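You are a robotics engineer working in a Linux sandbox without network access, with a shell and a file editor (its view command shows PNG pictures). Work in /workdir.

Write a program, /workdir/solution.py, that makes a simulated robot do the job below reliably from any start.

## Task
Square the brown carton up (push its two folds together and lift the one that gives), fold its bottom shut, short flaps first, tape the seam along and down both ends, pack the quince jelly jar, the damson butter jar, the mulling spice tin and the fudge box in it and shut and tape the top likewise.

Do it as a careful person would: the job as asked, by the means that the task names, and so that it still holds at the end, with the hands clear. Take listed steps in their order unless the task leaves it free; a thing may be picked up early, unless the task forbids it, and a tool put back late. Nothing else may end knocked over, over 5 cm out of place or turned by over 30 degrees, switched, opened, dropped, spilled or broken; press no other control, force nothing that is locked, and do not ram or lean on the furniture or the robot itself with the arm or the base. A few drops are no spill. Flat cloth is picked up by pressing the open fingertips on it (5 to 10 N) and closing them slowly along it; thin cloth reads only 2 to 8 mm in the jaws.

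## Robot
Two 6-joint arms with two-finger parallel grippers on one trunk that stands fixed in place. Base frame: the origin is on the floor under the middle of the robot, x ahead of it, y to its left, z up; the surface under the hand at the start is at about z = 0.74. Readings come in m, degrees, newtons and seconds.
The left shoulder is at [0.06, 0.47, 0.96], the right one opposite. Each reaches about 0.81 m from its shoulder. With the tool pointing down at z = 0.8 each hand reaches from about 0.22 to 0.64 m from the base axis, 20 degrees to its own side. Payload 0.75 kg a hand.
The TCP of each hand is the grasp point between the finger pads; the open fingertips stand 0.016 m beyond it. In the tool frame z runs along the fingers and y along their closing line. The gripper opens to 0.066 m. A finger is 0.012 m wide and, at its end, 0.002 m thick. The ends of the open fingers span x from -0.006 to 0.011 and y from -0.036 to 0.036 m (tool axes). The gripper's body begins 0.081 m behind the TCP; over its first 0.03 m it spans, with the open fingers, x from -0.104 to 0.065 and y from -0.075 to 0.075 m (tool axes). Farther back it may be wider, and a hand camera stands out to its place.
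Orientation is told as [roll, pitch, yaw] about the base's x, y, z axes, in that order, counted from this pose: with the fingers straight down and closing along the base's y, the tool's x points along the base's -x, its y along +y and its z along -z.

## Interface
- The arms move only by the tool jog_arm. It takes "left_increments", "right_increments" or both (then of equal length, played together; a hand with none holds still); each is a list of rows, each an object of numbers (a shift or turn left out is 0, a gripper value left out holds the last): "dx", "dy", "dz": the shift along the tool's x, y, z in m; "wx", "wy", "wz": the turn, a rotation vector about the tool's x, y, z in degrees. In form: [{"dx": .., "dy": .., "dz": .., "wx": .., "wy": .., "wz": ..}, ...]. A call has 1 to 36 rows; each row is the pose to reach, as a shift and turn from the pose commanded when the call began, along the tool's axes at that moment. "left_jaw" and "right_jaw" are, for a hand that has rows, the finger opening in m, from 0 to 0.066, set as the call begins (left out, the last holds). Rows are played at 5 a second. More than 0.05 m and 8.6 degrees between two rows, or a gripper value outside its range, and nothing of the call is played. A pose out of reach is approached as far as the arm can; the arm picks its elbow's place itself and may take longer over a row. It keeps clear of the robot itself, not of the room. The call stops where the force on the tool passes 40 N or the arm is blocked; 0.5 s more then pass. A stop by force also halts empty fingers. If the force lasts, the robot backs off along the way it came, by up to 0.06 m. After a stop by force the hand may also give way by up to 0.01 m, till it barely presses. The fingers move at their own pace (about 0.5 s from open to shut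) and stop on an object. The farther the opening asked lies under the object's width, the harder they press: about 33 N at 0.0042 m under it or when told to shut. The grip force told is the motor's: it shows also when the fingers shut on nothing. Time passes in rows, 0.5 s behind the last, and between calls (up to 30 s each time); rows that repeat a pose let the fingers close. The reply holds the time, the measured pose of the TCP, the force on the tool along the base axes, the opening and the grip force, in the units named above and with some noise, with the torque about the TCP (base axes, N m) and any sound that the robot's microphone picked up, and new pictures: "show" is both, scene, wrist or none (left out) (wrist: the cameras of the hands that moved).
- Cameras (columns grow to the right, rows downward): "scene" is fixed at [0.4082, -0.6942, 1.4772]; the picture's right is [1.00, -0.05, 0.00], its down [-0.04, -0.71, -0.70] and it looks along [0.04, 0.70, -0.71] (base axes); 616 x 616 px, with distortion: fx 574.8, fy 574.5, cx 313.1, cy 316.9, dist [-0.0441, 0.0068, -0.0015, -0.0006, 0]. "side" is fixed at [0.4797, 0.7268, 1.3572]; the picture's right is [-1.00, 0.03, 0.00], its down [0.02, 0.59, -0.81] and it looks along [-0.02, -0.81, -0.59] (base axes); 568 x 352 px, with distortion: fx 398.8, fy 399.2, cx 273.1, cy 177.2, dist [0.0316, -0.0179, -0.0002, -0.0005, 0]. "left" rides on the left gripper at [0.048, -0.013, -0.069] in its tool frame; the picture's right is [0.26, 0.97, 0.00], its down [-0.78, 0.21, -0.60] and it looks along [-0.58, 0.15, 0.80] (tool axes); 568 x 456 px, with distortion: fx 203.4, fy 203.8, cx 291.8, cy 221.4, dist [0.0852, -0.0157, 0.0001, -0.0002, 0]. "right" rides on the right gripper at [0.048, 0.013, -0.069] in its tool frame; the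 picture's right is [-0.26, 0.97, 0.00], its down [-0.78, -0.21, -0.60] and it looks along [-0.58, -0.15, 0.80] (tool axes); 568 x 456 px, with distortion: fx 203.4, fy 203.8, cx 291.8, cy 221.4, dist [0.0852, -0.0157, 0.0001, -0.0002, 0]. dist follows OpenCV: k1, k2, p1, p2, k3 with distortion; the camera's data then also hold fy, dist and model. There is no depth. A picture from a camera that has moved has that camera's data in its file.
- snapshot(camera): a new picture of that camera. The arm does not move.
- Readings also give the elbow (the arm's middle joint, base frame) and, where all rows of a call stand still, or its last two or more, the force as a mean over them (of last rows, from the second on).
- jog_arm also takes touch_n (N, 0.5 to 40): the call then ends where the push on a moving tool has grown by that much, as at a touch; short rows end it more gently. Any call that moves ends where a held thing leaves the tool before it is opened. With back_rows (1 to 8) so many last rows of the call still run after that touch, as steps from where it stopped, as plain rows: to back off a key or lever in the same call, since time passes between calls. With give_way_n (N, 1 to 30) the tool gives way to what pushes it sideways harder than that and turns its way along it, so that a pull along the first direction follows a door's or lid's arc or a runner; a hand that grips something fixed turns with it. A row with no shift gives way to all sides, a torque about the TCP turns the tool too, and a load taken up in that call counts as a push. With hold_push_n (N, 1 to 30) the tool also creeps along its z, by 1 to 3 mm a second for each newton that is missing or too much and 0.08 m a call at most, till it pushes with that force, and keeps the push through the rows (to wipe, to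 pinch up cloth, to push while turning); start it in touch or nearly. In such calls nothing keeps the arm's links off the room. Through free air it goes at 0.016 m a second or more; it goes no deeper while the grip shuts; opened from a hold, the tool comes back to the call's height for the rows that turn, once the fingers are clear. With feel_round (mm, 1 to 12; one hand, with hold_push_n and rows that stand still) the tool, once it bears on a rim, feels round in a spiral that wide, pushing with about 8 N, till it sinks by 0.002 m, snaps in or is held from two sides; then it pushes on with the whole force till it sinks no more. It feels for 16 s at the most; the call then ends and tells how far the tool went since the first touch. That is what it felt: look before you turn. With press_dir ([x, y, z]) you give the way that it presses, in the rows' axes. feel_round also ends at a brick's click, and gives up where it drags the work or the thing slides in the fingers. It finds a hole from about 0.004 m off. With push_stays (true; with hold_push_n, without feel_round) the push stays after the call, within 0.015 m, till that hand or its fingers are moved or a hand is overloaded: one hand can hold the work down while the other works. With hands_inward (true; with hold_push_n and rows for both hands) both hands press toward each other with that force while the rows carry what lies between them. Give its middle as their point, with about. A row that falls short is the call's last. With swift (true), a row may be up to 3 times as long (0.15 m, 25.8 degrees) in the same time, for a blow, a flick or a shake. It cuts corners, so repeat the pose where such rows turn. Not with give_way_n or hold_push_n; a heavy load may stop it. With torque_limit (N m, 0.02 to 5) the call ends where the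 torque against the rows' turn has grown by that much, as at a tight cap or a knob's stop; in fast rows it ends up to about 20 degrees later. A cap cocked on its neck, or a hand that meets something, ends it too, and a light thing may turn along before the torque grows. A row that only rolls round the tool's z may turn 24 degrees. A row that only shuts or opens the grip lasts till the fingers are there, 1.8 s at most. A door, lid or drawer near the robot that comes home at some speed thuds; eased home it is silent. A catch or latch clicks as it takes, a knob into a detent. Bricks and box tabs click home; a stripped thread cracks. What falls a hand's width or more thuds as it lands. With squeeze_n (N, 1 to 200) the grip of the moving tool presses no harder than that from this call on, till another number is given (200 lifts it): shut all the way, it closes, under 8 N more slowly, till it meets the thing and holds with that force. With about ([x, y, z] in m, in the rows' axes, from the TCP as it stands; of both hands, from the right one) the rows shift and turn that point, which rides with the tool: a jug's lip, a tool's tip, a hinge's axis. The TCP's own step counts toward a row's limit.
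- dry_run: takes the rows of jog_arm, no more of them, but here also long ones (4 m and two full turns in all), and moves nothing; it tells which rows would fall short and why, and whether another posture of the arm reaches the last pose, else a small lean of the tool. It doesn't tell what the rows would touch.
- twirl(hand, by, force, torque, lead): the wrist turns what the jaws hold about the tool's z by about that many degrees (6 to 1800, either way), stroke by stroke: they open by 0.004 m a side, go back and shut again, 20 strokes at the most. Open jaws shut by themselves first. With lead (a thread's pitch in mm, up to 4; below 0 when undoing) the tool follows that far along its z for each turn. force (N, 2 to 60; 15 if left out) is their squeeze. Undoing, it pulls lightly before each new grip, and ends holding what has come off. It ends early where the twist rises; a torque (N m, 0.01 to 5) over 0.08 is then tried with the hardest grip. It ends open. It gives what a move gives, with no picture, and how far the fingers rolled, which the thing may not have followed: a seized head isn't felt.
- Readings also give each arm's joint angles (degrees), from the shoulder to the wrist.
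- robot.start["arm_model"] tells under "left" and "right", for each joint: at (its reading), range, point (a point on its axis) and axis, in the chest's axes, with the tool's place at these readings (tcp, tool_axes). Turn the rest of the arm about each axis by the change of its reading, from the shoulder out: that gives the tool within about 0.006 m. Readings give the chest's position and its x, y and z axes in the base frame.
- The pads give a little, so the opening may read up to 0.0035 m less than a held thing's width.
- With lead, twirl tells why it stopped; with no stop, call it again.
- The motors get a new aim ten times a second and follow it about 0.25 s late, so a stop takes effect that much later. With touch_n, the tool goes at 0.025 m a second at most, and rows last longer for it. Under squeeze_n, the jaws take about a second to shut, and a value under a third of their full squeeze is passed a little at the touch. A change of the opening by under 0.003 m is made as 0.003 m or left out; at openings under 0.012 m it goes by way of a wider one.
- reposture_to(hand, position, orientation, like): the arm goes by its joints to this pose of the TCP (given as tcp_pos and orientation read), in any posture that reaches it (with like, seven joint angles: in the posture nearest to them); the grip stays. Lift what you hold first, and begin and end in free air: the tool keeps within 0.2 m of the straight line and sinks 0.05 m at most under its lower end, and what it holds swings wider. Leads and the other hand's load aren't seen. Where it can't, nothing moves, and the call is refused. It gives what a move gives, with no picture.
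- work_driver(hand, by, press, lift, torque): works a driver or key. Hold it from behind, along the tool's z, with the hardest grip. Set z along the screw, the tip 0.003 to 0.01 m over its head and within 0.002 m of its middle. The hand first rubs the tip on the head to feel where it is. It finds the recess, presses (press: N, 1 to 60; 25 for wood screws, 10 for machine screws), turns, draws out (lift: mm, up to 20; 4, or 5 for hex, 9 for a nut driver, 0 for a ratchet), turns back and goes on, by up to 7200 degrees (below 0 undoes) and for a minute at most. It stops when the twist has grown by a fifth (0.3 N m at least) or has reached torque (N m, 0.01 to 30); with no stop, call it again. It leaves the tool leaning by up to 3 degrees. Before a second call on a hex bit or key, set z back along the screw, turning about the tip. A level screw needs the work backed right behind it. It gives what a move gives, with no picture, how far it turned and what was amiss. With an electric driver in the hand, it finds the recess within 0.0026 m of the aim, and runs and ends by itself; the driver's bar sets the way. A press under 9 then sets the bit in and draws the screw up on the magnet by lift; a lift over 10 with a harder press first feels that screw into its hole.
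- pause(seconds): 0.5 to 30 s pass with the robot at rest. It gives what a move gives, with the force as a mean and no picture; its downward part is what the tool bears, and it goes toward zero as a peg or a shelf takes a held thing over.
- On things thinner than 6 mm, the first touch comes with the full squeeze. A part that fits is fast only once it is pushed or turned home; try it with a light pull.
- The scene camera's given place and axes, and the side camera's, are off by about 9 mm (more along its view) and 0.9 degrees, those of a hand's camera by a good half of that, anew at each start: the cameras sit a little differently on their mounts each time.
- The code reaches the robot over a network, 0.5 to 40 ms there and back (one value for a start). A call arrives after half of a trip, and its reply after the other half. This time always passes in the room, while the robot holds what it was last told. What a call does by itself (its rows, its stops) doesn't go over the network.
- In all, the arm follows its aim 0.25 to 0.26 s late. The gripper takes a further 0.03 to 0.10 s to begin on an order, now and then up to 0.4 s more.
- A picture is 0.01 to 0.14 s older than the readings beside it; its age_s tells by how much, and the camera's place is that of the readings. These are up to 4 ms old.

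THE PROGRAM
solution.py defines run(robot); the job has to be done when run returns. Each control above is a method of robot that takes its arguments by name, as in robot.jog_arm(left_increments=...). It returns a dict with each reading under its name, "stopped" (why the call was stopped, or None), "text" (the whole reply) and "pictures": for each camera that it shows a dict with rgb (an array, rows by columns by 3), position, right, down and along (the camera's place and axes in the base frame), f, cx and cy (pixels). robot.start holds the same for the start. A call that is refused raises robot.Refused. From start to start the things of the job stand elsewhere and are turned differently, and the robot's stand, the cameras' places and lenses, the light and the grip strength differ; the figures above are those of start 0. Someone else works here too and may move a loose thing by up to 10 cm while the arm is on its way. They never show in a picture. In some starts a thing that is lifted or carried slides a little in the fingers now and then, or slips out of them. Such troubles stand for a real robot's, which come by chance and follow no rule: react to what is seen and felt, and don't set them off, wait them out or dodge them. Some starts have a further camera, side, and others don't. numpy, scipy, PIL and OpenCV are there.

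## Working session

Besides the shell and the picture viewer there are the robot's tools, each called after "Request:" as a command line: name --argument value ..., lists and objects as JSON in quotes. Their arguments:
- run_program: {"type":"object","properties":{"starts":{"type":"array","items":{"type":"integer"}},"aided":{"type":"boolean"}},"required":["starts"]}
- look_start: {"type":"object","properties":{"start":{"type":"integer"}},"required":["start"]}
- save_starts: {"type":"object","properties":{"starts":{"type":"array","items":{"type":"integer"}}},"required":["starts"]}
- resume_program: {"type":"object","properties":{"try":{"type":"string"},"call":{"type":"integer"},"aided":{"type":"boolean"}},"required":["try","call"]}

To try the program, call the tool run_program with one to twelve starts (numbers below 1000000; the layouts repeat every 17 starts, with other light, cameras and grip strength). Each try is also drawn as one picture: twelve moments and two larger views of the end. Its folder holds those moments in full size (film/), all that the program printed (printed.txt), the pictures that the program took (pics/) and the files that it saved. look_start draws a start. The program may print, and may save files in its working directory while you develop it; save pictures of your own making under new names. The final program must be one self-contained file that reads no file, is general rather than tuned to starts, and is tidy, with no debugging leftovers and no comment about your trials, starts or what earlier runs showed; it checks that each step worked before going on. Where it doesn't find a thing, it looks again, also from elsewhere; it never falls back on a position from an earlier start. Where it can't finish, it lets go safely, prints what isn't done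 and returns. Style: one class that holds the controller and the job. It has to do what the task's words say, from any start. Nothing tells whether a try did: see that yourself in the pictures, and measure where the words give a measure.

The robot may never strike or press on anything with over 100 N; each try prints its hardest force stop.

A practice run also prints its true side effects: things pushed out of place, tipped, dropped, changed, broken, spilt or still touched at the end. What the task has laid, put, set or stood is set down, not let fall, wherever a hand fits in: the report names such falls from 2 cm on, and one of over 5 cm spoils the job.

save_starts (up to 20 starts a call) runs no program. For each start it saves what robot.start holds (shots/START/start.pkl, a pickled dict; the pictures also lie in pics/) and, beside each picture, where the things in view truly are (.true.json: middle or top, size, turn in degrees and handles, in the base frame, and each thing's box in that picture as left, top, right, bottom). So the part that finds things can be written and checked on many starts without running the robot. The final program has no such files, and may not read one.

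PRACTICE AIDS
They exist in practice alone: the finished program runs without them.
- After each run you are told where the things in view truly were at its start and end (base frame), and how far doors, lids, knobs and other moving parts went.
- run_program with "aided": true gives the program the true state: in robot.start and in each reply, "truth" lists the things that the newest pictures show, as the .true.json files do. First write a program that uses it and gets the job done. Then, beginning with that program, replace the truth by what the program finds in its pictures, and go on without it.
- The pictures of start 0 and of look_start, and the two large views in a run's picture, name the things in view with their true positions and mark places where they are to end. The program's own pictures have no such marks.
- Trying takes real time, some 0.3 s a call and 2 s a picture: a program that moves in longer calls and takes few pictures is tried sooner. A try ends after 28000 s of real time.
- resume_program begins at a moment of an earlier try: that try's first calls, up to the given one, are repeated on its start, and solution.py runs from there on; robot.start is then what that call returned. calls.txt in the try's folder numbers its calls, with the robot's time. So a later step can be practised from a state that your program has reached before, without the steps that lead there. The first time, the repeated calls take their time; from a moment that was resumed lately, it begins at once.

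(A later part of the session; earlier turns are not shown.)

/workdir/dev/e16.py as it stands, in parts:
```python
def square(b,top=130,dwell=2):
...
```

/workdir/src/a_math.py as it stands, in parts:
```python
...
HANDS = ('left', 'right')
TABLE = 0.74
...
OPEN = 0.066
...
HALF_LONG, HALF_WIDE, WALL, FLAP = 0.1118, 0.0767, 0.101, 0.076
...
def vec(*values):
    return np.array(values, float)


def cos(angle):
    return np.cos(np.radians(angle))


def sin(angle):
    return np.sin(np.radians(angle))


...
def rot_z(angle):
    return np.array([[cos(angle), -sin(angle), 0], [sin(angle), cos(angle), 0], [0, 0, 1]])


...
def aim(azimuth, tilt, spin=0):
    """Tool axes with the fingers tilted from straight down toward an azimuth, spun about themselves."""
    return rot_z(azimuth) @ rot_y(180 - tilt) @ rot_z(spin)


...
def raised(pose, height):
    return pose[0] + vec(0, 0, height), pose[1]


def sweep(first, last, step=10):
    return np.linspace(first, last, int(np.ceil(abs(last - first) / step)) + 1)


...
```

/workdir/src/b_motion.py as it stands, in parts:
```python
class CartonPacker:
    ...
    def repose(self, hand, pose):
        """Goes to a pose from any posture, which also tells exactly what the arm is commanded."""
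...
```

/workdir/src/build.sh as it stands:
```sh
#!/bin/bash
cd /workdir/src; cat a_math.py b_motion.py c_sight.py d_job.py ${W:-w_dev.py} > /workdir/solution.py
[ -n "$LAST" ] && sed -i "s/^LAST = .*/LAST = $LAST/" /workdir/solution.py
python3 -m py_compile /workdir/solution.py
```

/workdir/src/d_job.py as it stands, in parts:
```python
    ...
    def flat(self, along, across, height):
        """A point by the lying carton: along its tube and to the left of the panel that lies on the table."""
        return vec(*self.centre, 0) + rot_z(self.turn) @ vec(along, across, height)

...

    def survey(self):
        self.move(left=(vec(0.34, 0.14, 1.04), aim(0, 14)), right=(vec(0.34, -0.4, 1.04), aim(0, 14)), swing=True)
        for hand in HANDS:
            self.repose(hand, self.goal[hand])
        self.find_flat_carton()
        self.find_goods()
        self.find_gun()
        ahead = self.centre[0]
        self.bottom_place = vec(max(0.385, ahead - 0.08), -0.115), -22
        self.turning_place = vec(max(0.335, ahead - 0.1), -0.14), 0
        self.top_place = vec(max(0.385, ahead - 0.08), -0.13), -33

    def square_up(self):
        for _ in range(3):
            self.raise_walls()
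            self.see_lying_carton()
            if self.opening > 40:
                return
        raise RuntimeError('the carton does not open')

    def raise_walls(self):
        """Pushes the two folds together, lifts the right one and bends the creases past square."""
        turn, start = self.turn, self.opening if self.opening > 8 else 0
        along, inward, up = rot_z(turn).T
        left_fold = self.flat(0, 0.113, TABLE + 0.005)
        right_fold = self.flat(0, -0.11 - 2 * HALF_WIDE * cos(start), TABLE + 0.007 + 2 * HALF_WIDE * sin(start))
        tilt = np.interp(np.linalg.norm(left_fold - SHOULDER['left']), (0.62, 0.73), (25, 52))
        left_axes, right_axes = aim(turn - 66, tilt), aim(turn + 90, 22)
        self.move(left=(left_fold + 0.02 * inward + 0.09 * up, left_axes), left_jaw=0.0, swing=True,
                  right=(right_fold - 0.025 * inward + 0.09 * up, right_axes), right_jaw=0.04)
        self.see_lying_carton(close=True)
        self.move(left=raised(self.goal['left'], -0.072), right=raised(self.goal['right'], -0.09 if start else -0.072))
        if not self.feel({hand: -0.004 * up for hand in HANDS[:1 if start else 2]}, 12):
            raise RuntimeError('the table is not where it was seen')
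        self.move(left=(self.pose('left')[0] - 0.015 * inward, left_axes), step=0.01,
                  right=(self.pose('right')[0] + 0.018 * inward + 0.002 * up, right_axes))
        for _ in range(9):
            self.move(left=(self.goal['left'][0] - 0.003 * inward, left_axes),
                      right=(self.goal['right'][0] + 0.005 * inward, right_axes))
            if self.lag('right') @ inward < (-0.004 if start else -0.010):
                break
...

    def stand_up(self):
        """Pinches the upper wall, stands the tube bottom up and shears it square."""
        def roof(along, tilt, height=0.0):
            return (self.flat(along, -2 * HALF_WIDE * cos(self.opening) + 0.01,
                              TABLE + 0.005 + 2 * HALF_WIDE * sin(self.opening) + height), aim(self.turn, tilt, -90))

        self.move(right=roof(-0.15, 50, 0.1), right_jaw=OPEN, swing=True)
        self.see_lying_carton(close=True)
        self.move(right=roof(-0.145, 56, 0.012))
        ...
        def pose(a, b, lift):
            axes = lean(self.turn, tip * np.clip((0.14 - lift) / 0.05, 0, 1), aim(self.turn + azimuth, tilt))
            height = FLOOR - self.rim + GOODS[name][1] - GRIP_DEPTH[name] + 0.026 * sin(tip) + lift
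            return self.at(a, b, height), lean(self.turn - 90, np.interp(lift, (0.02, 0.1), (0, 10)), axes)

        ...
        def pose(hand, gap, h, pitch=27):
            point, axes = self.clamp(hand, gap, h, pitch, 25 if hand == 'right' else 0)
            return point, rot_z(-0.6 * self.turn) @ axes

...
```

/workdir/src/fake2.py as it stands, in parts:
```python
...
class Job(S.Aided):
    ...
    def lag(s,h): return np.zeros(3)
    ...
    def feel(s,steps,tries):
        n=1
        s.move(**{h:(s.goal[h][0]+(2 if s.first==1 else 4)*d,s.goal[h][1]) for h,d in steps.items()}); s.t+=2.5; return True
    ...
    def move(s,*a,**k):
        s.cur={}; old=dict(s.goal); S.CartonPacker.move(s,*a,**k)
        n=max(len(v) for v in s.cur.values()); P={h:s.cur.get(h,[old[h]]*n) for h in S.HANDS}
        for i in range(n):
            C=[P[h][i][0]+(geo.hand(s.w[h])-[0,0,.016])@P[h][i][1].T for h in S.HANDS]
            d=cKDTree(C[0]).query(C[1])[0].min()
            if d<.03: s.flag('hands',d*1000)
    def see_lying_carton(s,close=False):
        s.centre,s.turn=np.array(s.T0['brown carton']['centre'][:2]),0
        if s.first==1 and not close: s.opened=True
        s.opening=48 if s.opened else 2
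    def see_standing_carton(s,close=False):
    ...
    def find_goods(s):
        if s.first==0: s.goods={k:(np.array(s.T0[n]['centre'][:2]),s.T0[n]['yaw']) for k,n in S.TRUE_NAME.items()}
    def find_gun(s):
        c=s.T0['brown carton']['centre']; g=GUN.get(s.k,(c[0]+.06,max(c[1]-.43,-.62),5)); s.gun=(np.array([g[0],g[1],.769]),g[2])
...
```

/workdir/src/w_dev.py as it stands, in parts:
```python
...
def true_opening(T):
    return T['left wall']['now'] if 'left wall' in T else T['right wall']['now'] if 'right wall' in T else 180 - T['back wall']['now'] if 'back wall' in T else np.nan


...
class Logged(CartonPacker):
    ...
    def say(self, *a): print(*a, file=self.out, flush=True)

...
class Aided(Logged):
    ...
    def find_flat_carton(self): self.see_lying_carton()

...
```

View /tmp/m.png

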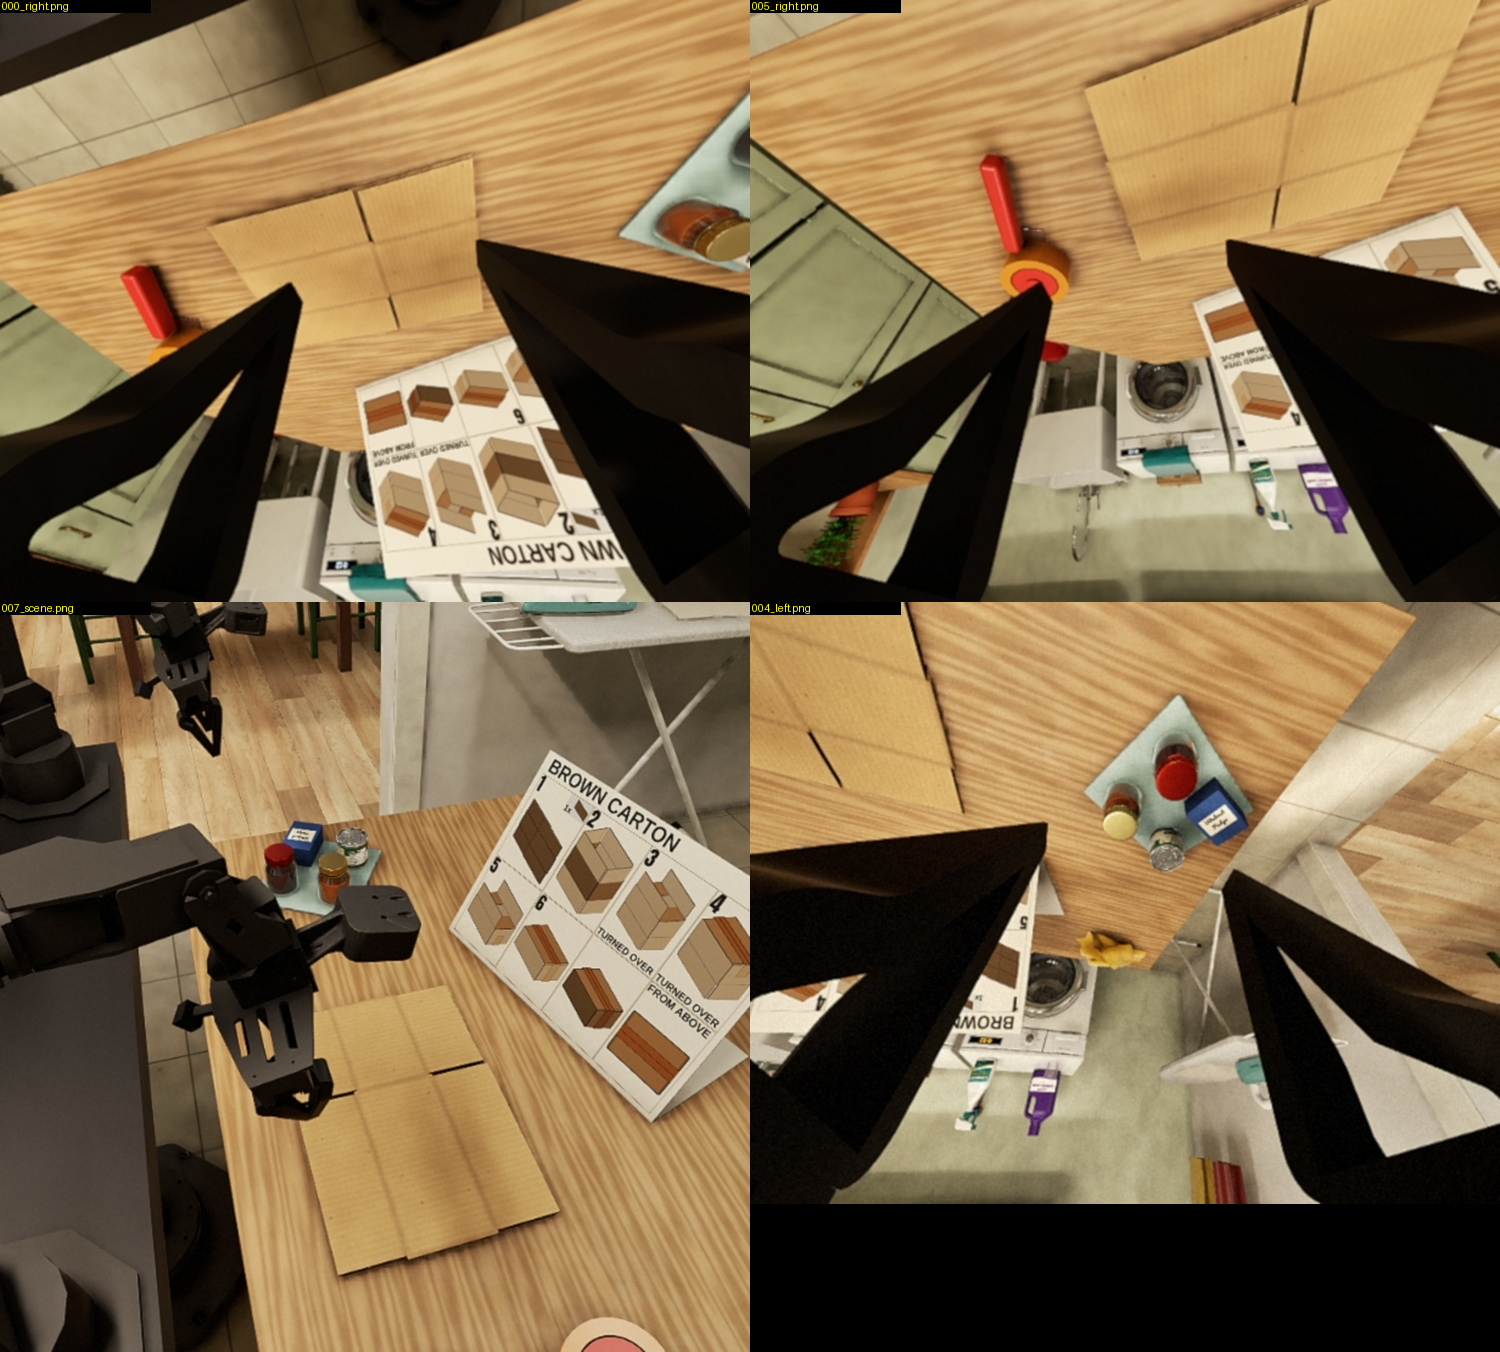

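```bash
cd /workdir/src; cp d_job.py /tmp/d_job_old.py; cat > /tmp/e.py <<'E'
s=open('/workdir/src/d_job.py').read()
i=s.index("    def survey(self):"); j=s.index("    def stand_up(self):")
new='''    def survey(self):
        self.move(left=(vec(0.34, 0.14, 1.04), aim(0, 14)), right=(vec(0.34, -0.4, 1.04), aim(0, 14)), swing=True)
        for hand in HANDS:
            self.repose(hand, self.goal[hand])
        self.find_flat_carton()
        self.move(left=(self.flat(-0.04, 0.3, 1.02), aim(0, 20)), right=(self.flat(-0.02, -0.38, 1.02), aim(0, 20)))
        self.find_goods()
        self.find_gun()
        ahead = self.centre[0]
        self.bottom_place = vec(max(0.385, ahead - 0.08), -0.115), -22
        self.turning_place = vec(max(0.335, ahead - 0.1), -0.14), 0
        self.top_place = vec(max(0.385, ahead - 0.08), -0.13), -33

    def room_to_goods(self):
        return min((place - self.centre) @ rot_z(self.turn)[:2, 1] for place, _ in self.goods.values()) - 0.113

    def centre_carton(self):
        """Drags the flat carton to where both hands have room beside it."""
        least = 0.14 + 0.263 - (self.centre - self.gun[0][:2]) @ rot_z(self.turn)[:2, 1]
        way = vec(np.clip(0.42 - self.centre[0], -0.05, 0.025),
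                  np.clip(-0.14 - self.centre[1], least, max(least, self.room_to_goods() - 0.19)), 0)
        if np.linalg.norm(way) < 0.015:
            return
        point, axes = self.flat(0, -0.075, TABLE + 0.012), aim(self.turn + 90, 15)
        self.move(right=(point + vec(0, 0, 0.08), axes), right_jaw=OPEN, swing=True)
        self.move(right=(point + vec(0, 0, 0.014), axes))
        self.feel({'right': vec(0, 0, -0.004)}, 10)
        self.move(right=(self.goal['right'][0] + way, axes), step=0.01)
        self.move(right=(self.goal['right'][0] + vec(0, -0.1, 0.2), axes))
        self.see_lying_carton()

    def square_up(self):
        self.centre_carton()
        for heights in ((0.0015, 0.001), (0.0003, 0.002), (0.003, 0.0), (0.001, -0.001), (0.002, 0.003)):
            if self.push_folds(*heights):
                self.raise_walls()
            self.move(left=raised(self.goal['left'], 0.1), right=raised(self.goal['right'], 0.1))
            self.move(left=(self.flat(-0.06, 0.15, 1.04), aim(self.turn - 60, 30)), swing=True,
                      right=(self.flat(-0.1, -0.22, 1.04), aim(self.turn + 50, 30)))
            self.see_lying_carton()
            if self.opening > 40:
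                return
        raise RuntimeError('the carton does not open')

    def push_folds(self, left_height, right_height):
        """Pokes both folds at the height of their creases and lifts the right one; tells whether it gave."""
        _, inward, up = rot_z(self.turn).T
        left_axes, right_axes = aim(self.turn - 85, 35, -90), aim(self.turn + 90, 29)

        def beside(height):
            return {'left': (self.flat(-0.025, 0.126, TABLE + height), left_axes),
                    'right': (self.flat(-0.025, -0.131 - 2 * HALF_WIDE * cos(self.opening), TABLE + height + 0.005), right_axes)}

        self.move(**beside(0.08), left_jaw=0.0, right_jaw=0.0, swing=True)
        self.see_lying_carton(close=True)
        self.move(**beside(0.016))
        if not self.feel({hand: -0.004 * up for hand in HANDS}, 12):
            raise RuntimeError('the table is not where it was seen')
        left, right = (self.pose(hand)[0] for hand in HANDS)
        right = right + right_height * up + max(0, 2 * HALF_WIDE * sin(self.opening) - 0.01) * up
        self.move(left=(left + left_height * up, left_axes), right=(right, right_axes))
        self.move(left=(left + left_height * up - 0.018 * inward, left_axes), right=(right + 0.012 * inward, right_axes), step=0.01)
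        for _ in range(12):
            self.move(right=(self.goal['right'][0] + 0.006 * inward, right_axes))
            press = -self.lag('right') @ inward
            if press > (0.022 if self.opening < 8 else 0.005) or np.linalg.norm(self.reading['right_wrist_force']) > 30:
                break
        if self.opening >= 8:
            return True
        start, span = self.goal['right'][0], np.linalg.norm(self.pose('left')[0] - self.pose('right')[0])
        arc = [(start + 0.35 * (sin(angle) * up + (1 - cos(angle)) * inward), right_axes) for angle in sweep(0, 12, 1)]
        self.move(right=arc)
        self.say('POP', round(press * 1000), round(1000 * (span - np.linalg.norm(self.pose('left')[0] - self.pose('right')[0])), 1),
                 np.round(self.lag('right') * 1000), true_opening(self.T))
        if true_opening(self.T) > 15:
            return True
        self.move(right=arc[::-2] + [(start - 0.04 * inward, right_axes)])
        self.move(left=(left + 0.005 * up, left_axes))
        return False

    def raise_walls(self):
        """Swings the right fold over the left hand's fingertips, bending the creases past square."""
        turn, (_, inward, up) = self.turn, rot_z(self.turn).T
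        stop, fold = self.goal['left'][0], self.pose('right')[0] - 0.006 * self.pose('right')[1][:, 0]
        start = np.degrees(np.arcsin((fold[2] - self.pose('left')[0][2]) / (2 * HALF_WIDE)))
        hinge = fold + 0.152 * (cos(start) * inward - sin(start) * up)
        away = np.clip(0.225 - self.room_to_goods(), 0, 0.06)

        def shift(angle):
            return -away * np.clip((angle - 45) / 30, 0, 1) * inward

        def right_pose(angle):
            axes = aim(turn + 90, np.interp(angle, (30, 70), (29, 22)))
            radius = np.interp(angle, (30, 60, 90), (0.143, 0.144, 0.139))
            return hinge + shift(angle) + radius * (sin(angle) * up - cos(angle) * inward) + 0.006 * axes[:, 0], axes

        def left_pose(angle):
            part = np.clip((angle - 62) / 24, 0, 1)
            height = np.interp(angle, (30, 70, 100), (0, 0.004, 0.026))
            return (stop + shift(angle) + height * (up + inward * np.tan(np.radians(max(angle - 90, 0)))),
                    aim(turn - 85, np.interp(angle, (62, 100), (35, 62)), -90 * (1 - part)))

        for angles in (sweep(start, 62, 4)[1:], sweep(62, 86, 1.6)[1:], sweep(86, 105, 4)[1:]):
            self.move(right=[right_pose(angle) for angle in angles], left=[left_pose(angle) for angle in angles])
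        for angle in (112, 118, 123, 128):
            self.move(right=right_pose(angle), left=left_pose(angle))
            if self.lag('right') @ inward < -0.009:
                break
        angles = sweep(angle - 10, 40)
        back = [(right_pose(angle)[0] + shift(90) - shift(angle), right_pose(90)[1]) for angle in angles]
        self.move(right=back + [(back[-1][0] - 0.04 * inward, back[-1][1])], left=[left_pose(max(angle, 100)) for angle in angles])

'''
open('/workdir/src/d_job.py','w').write(s[:i]+new+s[j:])
f=open('/workdir/src/fake2.py').read()
f=f.replace("""        s.centre,s.turn=np.array(s.T0['brown carton']['centre'][:2]),0
        if s.first==1 and not close: s.opened=True
""","""        who=sys._getframe(1).f_code.co_name
        if s.first==0: s.centre,s.turn=np.array(s.T0['brown carton']['centre'][:2]),0
        if who=='centre_carton': s.centre=s.centre+sys._getframe(1).f_locals['way'][:2]
        if who=='square_up': s.opened=True
        s.T={'left wall':{'now':30}}
""")
open('/workdir/src/fake2.py','w').write(f)
E
python3 /tmp/e.py; LAST=2 bash build.sh; python3 fake2.py
```

```text
0 ok 88; 1 ok 77; 2 ok 88; 3 ok 88; 4 ok 87; 5 ok 87; 6 ok 87; 7 ok 88; 8 ok 77; 9 ok 88; 10 ok 88; 11 ok 88; 12 ok 88; 13 ok 88; 14 ok 88; 15 ok 87; 16 ok 88; 
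1 push_folds 358 left fudge box : 16:10
1 push_folds 358 left quince jar : 11:0
1 push_folds 359 left fudge box : 16:8
1 push_folds 359 left quince jar : 11:0
1 push_folds 363 left fudge box : 16:8
1 push_folds 363 left quince jar : 11:0
1 push_folds 364 left quince jar : 11:7
2 stand_up 423 right platform : 17 layouts, worst (3, 18)
2 stand_up 424 right platform : 17 layouts, worst (3, 16)
2 stand_up 425 right platform : 9 layouts, worst (3, 20)
```

```bash
cd /workdir/src; python3 - <<'E'
s=open('d_job.py').read()
s=s.replace("""        way = vec(np.clip(0.42 - self.centre[0], -0.05, 0.025),
                  np.clip(-0.14 - self.centre[1], least, max(least, self.room_to_goods() - 0.19)), 0)
""","""        most = self.room_to_goods() - 0.2
        way = vec(np.clip(0.42 - self.centre[0], -0.05, 0.025),
                  np.clip(-0.14 - self.centre[1], least, most) if least < most else (least + most) / 2, 0)
""")
open('d_job.py','w').write(s)
E
LAST=2 bash build.sh; python3 fake2.py 11 16 7 5
```

```text
11 ok 88; 16 ok 88; 7 ok 88; 5 ok 87; 
2 stand_up 424 right platform : 11:20 16:18 7:20 5:20
2 stand_up 425 right platform : 11:20 16:16 7:20 5:20
2 stand_up 426 right platform : 16:20
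```

Request:
run_program --starts '[0,2,7,11,13,16]' --aided true

```text
start 0: the program ran to its end; ended at 82 s after 82 calls; force stops 0; side effects: none; picture: runs/038_start0/film.png
truly, at the start (base frame, m): brown carton middle [0.47, -0.14, 0.742], turned -90.0 degrees; quince jelly jar middle [0.616, 0.315, 0.784], turned -86.0 degrees; brown carton inside top [0.425, -0.14, 0.818], turned -90.0 degrees; damson butter jar middle [0.614, 0.225, 0.784], turned -86.0 degrees; mulling spice tin middle [0.516, 0.318, 0.773], turned -100.0 degrees; fudge box middle [0.514, 0.228, 0.766], turned -89.0 degrees; brown carton left bottom flap middle [0.385, -0.105, 0.748], turned to 0.0 degrees (shut 90.0, open 0.0); brown carton front bottom flap middle [0.381, -0.14, 0.742], turned to 0.0 degrees (shut 90.0, open 0.0); brown carton left wall middle [0.47, -0.105, 0.748], turned to 2.0 degrees (shut 90.0, open 0.0); brown carton back bottom flap middle [0.381, -0.29, 0.751], turned to 0.0 degrees (shut 90.0, open 0.0); brown carton left top flap middle [0.555, -0.105, 0.748], turned to 0.0 degrees (shut 90.0, open 0.0); brown carton front top flap middle [0.559, -0.14, 0.742], turned to 0.0 degrees (shut 90.0, open 0.0); brown carton back wall middle [0.47, -0.29, 0.751], turned to 178.0 degrees (shut 90.0, open 0.0); brown carton right bottom flap middle [0.385, -0.325, 0.744], turned to -0.0 degrees (shut 90.0, open 0.0); brown carton right wall middle [0.47, -0.325, 0.744], turned to 2.0 degrees (shut 90.0, open 0.0); brown carton back top flap middle [0.559, -0.29, 0.751], turned to 0.0 degrees (shut 90.0, open 0.0)
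truly, at the end (base frame, m): brown carton middle [0.371, -0.195, 0.866], turned -18.0 degrees; quince jelly jar middle [0.616, 0.315, 0.784], turned -86.0 degrees; brown carton inside top [0.395, -0.122, 0.911], turned -18.0 degrees; damson butter jar middle [0.614, 0.225, 0.784], turned -86.0 degrees; mulling spice tin middle [0.516, 0.318, 0.773], turned -100.0 degrees; fudge box middle [0.514, 0.228, 0.766], turned -89.0 degrees; brown carton left bottom flap middle [0.29, -0.087, 0.951], turned to -0.0 degrees (shut 90.0, open 0.0); brown carton back bottom flap middle [0.422, -0.05, 0.955], turned to 0.1 degrees (shut 90.0, open 0.0); brown carton front bottom flap middle [0.371, -0.195, 0.955], turned to 0.0 degrees (shut 90.0, open 0.0); brown carton right bottom flap middle [0.502, -0.158, 0.951], turned to 0.0 degrees (shut 90.0, open 0.0); brown carton left wall middle [0.29, -0.087, 0.866], turned to 88.7 degrees (shut 90.0, open 0.0); brown carton back wall middle [0.422, -0.05, 0.866], turned to 91.3 degrees (shut 90.0, open 0.0); brown carton right wall middle [0.503, -0.158, 0.866], turned to 88.7 degrees (shut 90.0, open 0.0); brown carton left top flap middle [0.29, -0.087, 0.782], turned to -0.0 degrees (shut 90.0, open 0.0); brown carton back top flap middle [0.422, -0.05, 0.778], turned to 0.3 degrees (shut 90.0, open 0.0); brown carton front top flap middle [0.371, -0.195, 0.778], turned to 0.2 degrees (shut 90.0, open 0.0)
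truly, parts that move: brown carton left bottom flap turns from 90 (shut) to 0 (open) degrees: 0 at the start, 0 to 0 on the way, -0 at the end; brown carton front bottom flap turns from 90 (shut) to 0 (open) degrees: 0 at the start, 0 to 0 on the way, 0 at the end; brown carton left wall turns from 90 (shut) to 0 (open) degrees: 2 at the start, 2 to 133.7 on the way, 88.7 at the end; brown carton back bottom flap turns from 90 (shut) to 0 (open) degrees: 0 at the start, 0 to 0.1 on the way, 0.1 at the end; brown carton left top flap turns from 90 (shut) to 0 (open) degrees: 0 at the start, 0 to 0 on the way, -0 at the end; brown carton front top flap turns from 90 (shut) to 0 (open) degrees: 0 at the start, 0 to 0.2 on the way, 0.2 at the end; brown carton back wall turns from 90 (shut) to 0 (open) degrees: 178 at the start, 46.3 to 178 on the way, 91.3 at the end; brown carton right bottom flap turns from 90 (shut) to 0 (open) degrees: -0 at the start, -0 to -0 on the way, 0 at the end

start 2: the program ran to its end; ended at 83 s after 83 calls; force stops 0; side effects: none; picture: runs/038_start2/film.png
truly, at the start (base frame, m): brown carton middle [0.47, -0.19, 0.742], turned -90.0 degrees; quince jelly jar middle [0.487, 0.152, 0.784], turned 154.0 degrees; brown carton inside top [0.425, -0.19, 0.818], turned -90.0 degrees; damson butter jar middle [0.41, 0.199, 0.784], turned 154.0 degrees; mulling spice tin middle [0.54, 0.237, 0.773], turned 140.0 degrees; fudge box middle [0.463, 0.284, 0.766], turned 151.0 degrees; preserves board middle [0.475, 0.218, 0.744], turned 148.0 degrees; brown carton left bottom flap middle [0.385, -0.155, 0.748], turned to 0.0 degrees (shut 90.0, open 0.0); brown carton front bottom flap middle [0.381, -0.19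, 0.742], turned to 0.0 degrees (shut 90.0, open 0.0); brown carton left wall middle [0.47, -0.155, 0.748], turned to 2.0 degrees (shut 90.0, open 0.0); brown carton back bottom flap middle [0.381, -0.34, 0.751], turned to 0.0 degrees (shut 90.0, open 0.0); brown carton right bottom flap middle [0.385, -0.375, 0.744], turned to -0.0 degrees (shut 90.0, open 0.0); brown carton back wall middle [0.47, -0.34, 0.751], turned to 178.0 degrees (shut 90.0, open 0.0); brown carton left top flap middle [0.555, -0.155, 0.748], turned to 0.0 degrees (shut 90.0, open 0.0); brown carton front top flap middle [0.559, -0.19, 0.742], turned to 0.0 degrees (shut 90.0, open 0.0); brown carton right wall middle [0.47, -0.375, 0.744], turned to 2.0 degrees (shut 90.0, open 0.0)
truly, at the end (base frame, m): brown carton middle [0.346, -0.18, 0.866], turned -22.0 degrees; quince jelly jar middle [0.487, 0.152, 0.784], turned 154.0 degrees; brown carton inside top [0.375, -0.109, 0.911], turned -22.0 degrees; damson butter jar middle [0.41, 0.199, 0.784], turned 154.0 degrees; mulling spice tin middle [0.54, 0.237, 0.773], turned 140.0 degrees; fudge box middle [0.463, 0.284, 0.766], turned 151.0 degrees; brown carton left bottom flap middle [0.281, -0.072, 0.951], turned to -0.0 degrees (shut 90.0, open 0.0); brown carton back bottom flap middle [0.424, -0.049, 0.955], turned to 1.4 degrees (shut 90.0, open 0.0); brown carton right bottom flap middle [0.488, -0.157, 0.951], turned to 0.0 degrees (shut 90.0, open 0.0); brown carton front bottom flap middle [0.346, -0.18, 0.955], turned to 0.0 degrees (shut 90.0, open 0.0); brown carton left wall middle [0.281, -0.072, 0.866], turned to 81.3 degrees (shut 90.0, open 0.0); brown carton right wall middle [0.488, -0.157, 0.866], turned to 81.3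 degrees (shut 90.0, open 0.0); brown carton back wall middle [0.424, -0.048, 0.866], turned to 98.7 degrees (shut 90.0, open 0.0); brown carton left top flap middle [0.281, -0.072, 0.782], turned to -0.0 degrees (shut 90.0, open 0.0); brown carton front top flap middle [0.346, -0.179, 0.778], turned to 1.5 degrees (shut 90.0, open 0.0); brown carton right top flap middle [0.488, -0.157, 0.782], turned to -0.0 degrees (shut 90.0, open 0.0)
truly, parts that move: brown carton left bottom flap turns from 90 (shut) to 0 (open) degrees: 0 at the start, 0 to 0 on the way, -0 at the end; brown carton front bottom flap turns from 90 (shut) to 0 (open) degrees: 0 at the start, 0 to 0 on the way, 0 at the end; brown carton left wall turns from 90 (shut) to 0 (open) degrees: 2 at the start, 2 to 134.1 on the way, 81.3 at the end; brown carton back bottom flap turns from 90 (shut) to 0 (open) degrees: 0 at the start, 0 to 1.6 on the way, 1.4 at the end; brown carton right bottom flap turns from 90 (shut) to 0 (open) degrees: -0 at the start, -0 to -0 on the way, 0 at the end; brown carton back wall turns from 90 (shut) to 0 (open) degrees: 178 at the start, 45.9 to 178 on the way, 98.7 at the end; brown carton left top flap turns from 90 (shut) to 0 (open) degrees: 0 at the start, 0 to 0 on the way, -0 at the end; brown carton front top flap turns from 90 (shut) to 0 (open) degrees: 0 at the start, 0 to 1.5 on the way, 1.5 at the end

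start 7: the program ran to its end; ended at 77 s after 76 calls; force stops 0; side effects: none; picture: runs/038_start7/film.png
truly, at the start (base frame, m): brown carton middle [0.47, -0.09, 0.742], turned -90.0 degrees; quince jelly jar middle [0.573, 0.348, 0.784], turned -101.0 degrees; brown carton inside top [0.425, -0.09, 0.818], turned -90.0 degrees; damson butter jar middle [0.547, 0.262, 0.784], turned -101.0 degrees; mulling spice tin middle [0.477, 0.376, 0.773], turned -115.0 degrees; fudge box middle [0.452, 0.29, 0.766], turned -104.0 degrees; brown carton left bottom flap middle [0.385, -0.055, 0.748], turned to 0.0 degrees (shut 90.0, open 0.0); brown carton front bottom flap middle [0.381, -0.09, 0.742], turned to 0.0 degrees (shut 90.0, open 0.0); brown carton left wall middle [0.47, -0.055, 0.748], turned to 2.0 degrees (shut 90.0, open 0.0); brown carton back bottom flap middle [0.381, -0.24, 0.751], turned to 0.0 degrees (shut 90.0, open 0.0); preserves board middle [0.512, 0.319, 0.744], turned -107.0 degrees; brown carton back wall middle [0.47, -0.24, 0.751], turned to 178.0 degrees (shut 90.0, open 0.0); brown carton left top flap middle [0.555, -0.055, 0.748], turned to 0.0 degrees (shut 90.0, open 0.0); brown carton right bottom flap middle [0.385, -0.275, 0.744], turned to -0.0 degrees (shut 90.0, open 0.0); brown carton front top flap middle [0.559, -0.09, 0.742], turned to 0.0 degrees (shut 90.0, open 0.0); brown carton right wall middle [0.47, -0.275, 0.744], turned to 2.0 degrees (shut 90.0, open 0.0)
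truly, at the end (base frame, m): brown carton middle [0.413, -0.199, 0.866], turned -22.0 degrees; quince jelly jar middle [0.573, 0.348, 0.784], turned -101.0 degrees; brown carton inside top [0.442, -0.128, 0.911], turned -22.0 degrees; damson butter jar middle [0.547, 0.262, 0.784], turned -101.0 degrees; mulling spice tin middle [0.477, 0.376, 0.773], turned -115.0 degrees; fudge box middle [0.452, 0.29, 0.766], turned -104.0 degrees; brown carton left bottom flap middle [0.338, -0.086, 0.951], turned to 0.9 degrees (shut 90.0, open 0.0); brown carton front bottom flap middle [0.413, -0.199, 0.955], turned to 0.0 degrees (shut 90.0, open 0.0); brown carton back bottom flap middle [0.47, -0.055, 0.955], turned to -1.6 degrees (shut 90.0, open 0.0); brown carton right bottom flap middle [0.545, -0.169, 0.951], turned to -0.1 degrees (shut 90.0, open 0.0); brown carton left wall middle [0.338, -0.085, 0.866], turned to 90.4 degrees (shut 90.0, open 0.0); brown carton back wall middle [0.47, -0.056, 0.866], turned to 89.6 degrees (shut 90.0, open 0.0); brown carton right wall middle [0.545, -0.169, 0.866], turned to 90.4 degrees (shut 90.0, open 0.0); brown carton left top flap middle [0.338, -0.085, 0.782], turned to -0.0 degrees (shut 90.0, open 0.0); brown carton front top flap middle [0.413, -0.198, 0.778], turned to 1.1 degrees (shut 90.0, open 0.0); brown carton back top flap middle [0.469, -0.056, 0.778], turned to 0.4 degrees (shut 90.0, open 0.0)
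truly, parts that move: brown carton left bottom flap turns from 90 (shut) to 0 (open) degrees: 0 at the start, -0.1 to 0.9 on the way, 0.9 at the end; brown carton front bottom flap turns from 90 (shut) to 0 (open) degrees: 0 at the start, 0 to 0 on the way, 0 at the end; brown carton left wall turns from 90 (shut) to 0 (open) degrees: 2 at the start, 2 to 135 on the way, 90.4 at the end; brown carton back bottom flap turns from 90 (shut) to 0 (open) degrees: 0 at the start, -1.8 to 0.9 on the way, -1.6 at the end; brown carton back wall turns from 90 (shut) to 0 (open) degrees: 178 at the start, 45 to 178 on the way, 89.6 at the end; brown carton left top flap turns from 90 (shut) to 0 (open) degrees: 0 at the start, -0.1 to 0 on the way, -0 at the end; brown carton right bottom flap turns from 90 (shut) to 0 (open) degrees: -0 at the start, -0.1 to -0 on the way, -0.1 at the end; brown carton front top flap turns from 90 (shut) to 0 (open) degrees: 0 at the start, 0 to 1.1 on the way, 1.1 at the end

start 11: the program ran to its end; ended at 79 s after 78 calls; force stops 0; side effects: none; picture: runs/038_start11/film.png
truly, at the start (base frame, m): brown carton middle [0.42, -0.04, 0.742], turned -90.0 degrees; quince jelly jar middle [0.421, 0.304, 0.784], turned 176.0 degrees; brown carton inside top [0.375, -0.04, 0.818], turned -90.0 degrees; damson butter jar middle [0.333, 0.32, 0.784], turned 176.0 degrees; mulling spice tin middle [0.439, 0.402, 0.773], turned 162.0 degrees; fudge box middle [0.351, 0.418, 0.766], turned 173.0 degrees; brown carton left bottom flap middle [0.335, -0.005, 0.748], turned to 0.0 degrees (shut 90.0, open 0.0); brown carton front bottom flap middle [0.331, -0.04, 0.742], turned to 0.0 degrees (shut 90.0, open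 0.0); brown carton left wall middle [0.42, -0.005, 0.748], turned to 2.0 degrees (shut 90.0, open 0.0); preserves board middle [0.386, 0.361, 0.744], turned 170.0 degrees; brown carton back bottom flap middle [0.331, -0.19, 0.751], turned to 0.0 degrees (shut 90.0, open 0.0); brown carton left top flap middle [0.505, -0.005, 0.748], turned to 0.0 degrees (shut 90.0, open 0.0); brown carton back wall middle [0.42, -0.19, 0.751], turned to 178.0 degrees (shut 90.0, open 0.0); brown carton front top flap middle [0.509, -0.04, 0.742], turned to 0.0 degrees (shut 90.0, open 0.0); brown carton right bottom flap middle [0.335, -0.225, 0.744], turned to -0.0 degrees (shut 90.0, open 0.0); brown carton right wall middle [0.42, -0.225, 0.744], turned to 2.0 degrees (shut 90.0, open 0.0)
truly, at the end (base frame, m): brown carton middle [0.376, -0.201, 0.866], turned -18.0 degrees; quince jelly jar middle [0.421, 0.304, 0.784], turned 176.0 degrees; brown carton inside top [0.4, -0.128, 0.911], turned -18.0 degrees; damson butter jar middle [0.333, 0.32, 0.784], turned 176.0 degrees; mulling spice tin middle [0.439, 0.402, 0.773], turned 162.0 degrees; fudge box middle [0.351, 0.418, 0.766], turned 173.0 degrees; brown carton left bottom flap middle [0.294, -0.094, 0.951], turned to -0.0 degrees (shut 90.0, open 0.0); brown carton back bottom flap middle [0.426, -0.05, 0.955], turned to -8.0 degrees (shut 90.0, open 0.0); brown carton front bottom flap middle [0.377, -0.201, 0.955], turned to 0.1 degrees (shut 90.0, open 0.0); brown carton right bottom flap middle [0.507, -0.162, 0.951], turned to 0.0 degrees (shut 90.0, open 0.0); brown carton left wall middle [0.294, -0.094, 0.866], turned to 89.4 degrees (shut 90.0, open 0.0); brown carton back wall middle [0.425, -0.055,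 0.866], turned to 90.6 degrees (shut 90.0, open 0.0); brown carton right wall middle [0.507, -0.162, 0.866], turned to 89.4 degrees (shut 90.0, open 0.0); brown carton left top flap middle [0.294, -0.093, 0.782], turned to -0.5 degrees (shut 90.0, open 0.0); brown carton back top flap middle [0.424, -0.055, 0.778], turned to 0.3 degrees (shut 90.0, open 0.0); brown carton front top flap middle [0.377, -0.2, 0.778], turned to 0.8 degrees (shut 90.0, open 0.0)
truly, parts that move: brown carton left bottom flap turns from 90 (shut) to 0 (open) degrees: 0 at the start, 0 to 0 on the way, -0 at the end; brown carton front bottom flap turns from 90 (shut) to 0 (open) degrees: 0 at the start, 0 to 0.1 on the way, 0.1 at the end; brown carton left wall turns from 90 (shut) to 0 (open) degrees: 2 at the start, 2 to 135 on the way, 89.4 at the end; brown carton back bottom flap turns from 90 (shut) to 0 (open) degrees: 0 at the start, -8 to 0.9 on the way, -8 at the end; brown carton left top flap turns from 90 (shut) to 0 (open) degrees: 0 at the start, -0.6 to 0 on the way, -0.5 at the end; brown carton back wall turns from 90 (shut) to 0 (open) degrees: 178 at the start, 45 to 178 on the way, 90.6 at the end; brown carton front top flap turns from 90 (shut) to 0 (open) degrees: 0 at the start, 0 to 0.9 on the way, 0.8 at the end; brown carton right bottom flap turns from 90 (shut) to 0 (open) degrees: -0 at the start, -0 to -0 on the way, 0 at the end

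start 13: the program ran to its end; ended at 36 s after 49 calls; force stops 1, the hardest at 40 N; side effects: gift carton right is still touched; gift carton back is still touched; gift carton left is still touched; picture: runs/038_start13/film.png
truly, at the start (base frame, m): brown carton middle [0.37, -0.24, 0.742], turned -90.0 degrees; quince jelly jar middle [0.508, 0.187, 0.784], turned -89.0 degrees; brown carton inside top [0.325, -0.24, 0.818], turned -90.0 degrees; damson butter jar middle [0.5, 0.097, 0.784], turned -89.0 degrees; mulling spice tin middle [0.409, 0.196, 0.773], turned -103.0 degrees; fudge box middle [0.401, 0.106, 0.766], turned -92.0 degrees; preserves board middle [0.454, 0.146, 0.744], turned -95.0 degrees; brown carton left wall middle [0.37, -0.205, 0.748], turned to 2.0 degrees (shut 90.0, open 0.0); brown carton left bottom flap middle [0.285, -0.205, 0.748], turned to 0.0 degrees (shut 90.0, open 0.0); brown carton front bottom flap middle [0.281, -0.24, 0.742], turned to 0.0 degrees (shut 90.0, open 0.0); brown carton left top flap middle [0.455, -0.205, 0.748], turned to 0.0 degrees (shut 90.0, open 0.0); brown carton front top flap middle [0.459, -0.24, 0.742], turned to 0.0 degrees (shut 90.0, open 0.0); brown carton back wall middle [0.37, -0.39, 0.751], turned to 178.0 degrees (shut 90.0, open 0.0); brown carton back bottom flap middle [0.281, -0.39, 0.751], turned to 0.0 degrees (shut 90.0, open 0.0); brown carton back top flap middle [0.459, -0.39, 0.751], turned to 0.0 degrees (shut 90.0, open 0.0); carton leaflet middle [0.636, -0.181, 0.873], turned -89.0 degrees
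truly, at the end (base frame, m): brown carton middle [0.399, -0.232, 0.742], turned -88.0 degrees; quince jelly jar middle [0.508, 0.187, 0.784], turned -89.0 degrees; damson butter jar middle [0.5, 0.097, 0.784], turned -89.0 degrees; mulling spice tin middle [0.409, 0.196, 0.773], turned -103.0 degrees; fudge box middle [0.401, 0.106, 0.766], turned -92.0 degrees; brown carton left wall middle [0.396, -0.162, 0.808], turned to 57.1 degrees (shut 90.0, open 0.0); brown carton right wall middle [0.406, -0.385, 0.806], turned to 57.1 degrees (shut 90.0, open 0.0); brown carton left bottom flap middle [0.312, -0.165, 0.808], turned to 0.0 degrees (shut 90.0, open 0.0); brown carton right bottom flap middle [0.321, -0.388, 0.806], turned to -0.0 degrees (shut 90.0, open 0.0); brown carton back wall middle [0.403, -0.314, 0.872], turned to 122.9 degrees (shut 90.0, open 0.0); brown carton left top flap middle [0.481, -0.158, 0.808], turned to 0.0 degrees (shut 90.0, open 0.0); brown carton back bottom flap middle [0.314, -0.317, 0.872], turned to 0.0 degrees (shut 90.0, open 0.0); brown carton right top flap middle [0.491, -0.381, 0.806], turned to -0.0 degrees (shut 90.0, open 0.0); brown carton front bottom flap middle [0.31, -0.236, 0.743], turned to 0.0 degrees (shut 90.0, open 0.0); brown carton front top flap middle [0.488, -0.229, 0.742], turned to 0.0 degrees (shut 90.0, open 0.0); brown carton back top flap middle [0.492, -0.31, 0.872], turned to 0.0 degrees (shut 90.0, open 0.0)
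truly, parts that move: brown carton left wall turns from 90 (shut) to 0 (open) degrees: 2 at the start, 2 to 57.1 on the way, 57.1 at the end; brown carton left bottom flap turns from 90 (shut) to 0 (open) degrees: 0 at the start, 0 to 0 on the way, 0 at the end; brown carton front bottom flap turns from 90 (shut) to 0 (open) degrees: 0 at the start, 0 to 0 on the way, 0 at the end; brown carton left top flap turns from 90 (shut) to 0 (open) degrees: 0 at the start, 0 to 0 on the way, 0 at the end; brown carton front top flap turns from 90 (shut) to 0 (open) degrees: 0 at the start, 0 to 0 on the way, 0 at the end; brown carton back wall turns from 90 (shut) to 0 (open) degrees: 178 at the start, 122.9 to 178 on the way, 122.9 at the end; brown carton back bottom flap turns from 90 (shut) to 0 (open) degrees: 0 at the start, 0 to 0 on the way, 0 at the end; brown carton back top flap turns from 90 (shut) to 0 (open) degrees: 0 at the start, 0 to 0 on the way, 0 at the end

start 16: the program ran to its end; ended at 38 s after 51 calls; force stops 1, the hardest at 40 N; side effects: gift carton right is still touched; gift carton back is still touched; gift carton left is still touched; picture: runs/038_start16/film.png
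truly, at the start (base frame, m): brown carton middle [0.37, -0.19, 0.742], turned -90.0 degrees; quince jelly jar middle [0.45, 0.175, 0.784], turned -84.0 degrees; brown carton inside top [0.325, -0.19, 0.818], turned -90.0 degrees; damson butter jar middle [0.45, 0.085, 0.784], turned -84.0 degrees; mulling spice tin middle [0.35, 0.175, 0.773], turned -98.0 degrees; fudge box middle [0.35, 0.085, 0.766], turned -87.0 degrees; preserves board middle [0.4, 0.13, 0.744], turned -90.0 degrees; brown carton left bottom flap middle [0.285, -0.155, 0.748], turned to 0.0 degrees (shut 90.0, open 0.0); brown carton left wall middle [0.37, -0.155, 0.748], turned to 2.0 degrees (shut 90.0, open 0.0); brown carton front bottom flap middle [0.281, -0.19, 0.742], turned to 0.0 degrees (shut 90.0, open 0.0); brown carton left top flap middle [0.455, -0.155, 0.748], turned to 0.0 degrees (shut 90.0, open 0.0); brown carton back bottom flap middle [0.281, -0.34, 0.751], turned to 0.0 degrees (shut 90.0, open 0.0); brown carton back wall middle [0.37, -0.34, 0.751], turned to 178.0 degrees (shut 90.0, open 0.0); brown carton front top flap middle [0.459, -0.19, 0.742], turned to 0.0 degrees (shut 90.0, open 0.0); brown carton right bottom flap middle [0.285, -0.375, 0.744], turned to -0.0 degrees (shut 90.0, open 0.0); brown carton right wall middle [0.37, -0.375, 0.744], turned to 2.0 degrees (shut 90.0, open 0.0)
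truly, at the end (base frame, m): brown carton middle [0.404, -0.238, 0.743], turned -91.0 degrees; quince jelly jar middle [0.45, 0.175, 0.784], turned -84.0 degrees; brown carton inside top [0.36, -0.237, 0.82], turned -91.0 degrees; damson butter jar middle [0.45, 0.085, 0.784], turned -84.0 degrees; mulling spice tin middle [0.35, 0.175, 0.773], turned -98.0 degrees; fudge box middle [0.35, 0.085, 0.766], turned -87.0 degrees; brown carton left wall middle [0.406, -0.159, 0.813], turned to 64.3 degrees (shut 90.0, open 0.0); brown carton right wall middle [0.401, -0.382, 0.812], turned to 64.3 degrees (shut 90.0, open 0.0); brown carton left bottom flap middle [0.321, -0.157, 0.814], turned to 0.0 degrees (shut 90.0, open 0.0); brown carton right bottom flap middle [0.317, -0.38, 0.812], turned to -0.0 degrees (shut 90.0, open 0.0); brown carton back wall middle [0.404, -0.303, 0.882], turned to 115.7 degrees (shut 90.0, open 0.0); brown carton left top flap middle [0.491, -0.161, 0.813], turned to 0.0 degrees (shut 90.0, open 0.0); brown carton back bottom flap middle [0.315, -0.301, 0.883], turned to 0.0 degrees (shut 90.0, open 0.0); brown carton right top flap middle [0.486, -0.384, 0.811], turned to -0.0 degrees (shut 90.0, open 0.0); brown carton front bottom flap middle [0.315, -0.236, 0.744], turned to 0.0 degrees (shut 90.0, open 0.0); brown carton back top flap middle [0.493, -0.305, 0.881], turned to 0.0 degrees (shut 90.0, open 0.0)
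truly, parts that move: brown carton left bottom flap turns from 90 (shut) to 0 (open) degrees: 0 at the start, 0 to 0 on the way, 0 at the end; brown carton left wall turns from 90 (shut) to 0 (open) degrees: 2 at the start, 2 to 64.4 on the way, 64.3 at the end; brown carton front bottom flap turns from 90 (shut) to 0 (open) degrees: 0 at the start, 0 to 0 on the way, 0 at the end; brown carton left top flap turns from 90 (shut) to 0 (open) degrees: 0 at the start, 0 to 0 on the way, 0 at the end; brown carton back bottom flap turns from 90 (shut) to 0 (open) degrees: 0 at the start, 0 to 0 on the way, 0 at the end; brown carton back wall turns from 90 (shut) to 0 (open) degrees: 178 at the start, 115.6 to 178 on the way, 115.7 at the end; brown carton front top flap turns from 90 (shut) to 0 (open) degrees: 0 at the start, 0 to 0 on the way, 0 at the end; brown carton right bottom flap turns from 90 (shut) to 0 (open) degrees: -0 at the start, -0 to -0 on the way, -0 at the end
```

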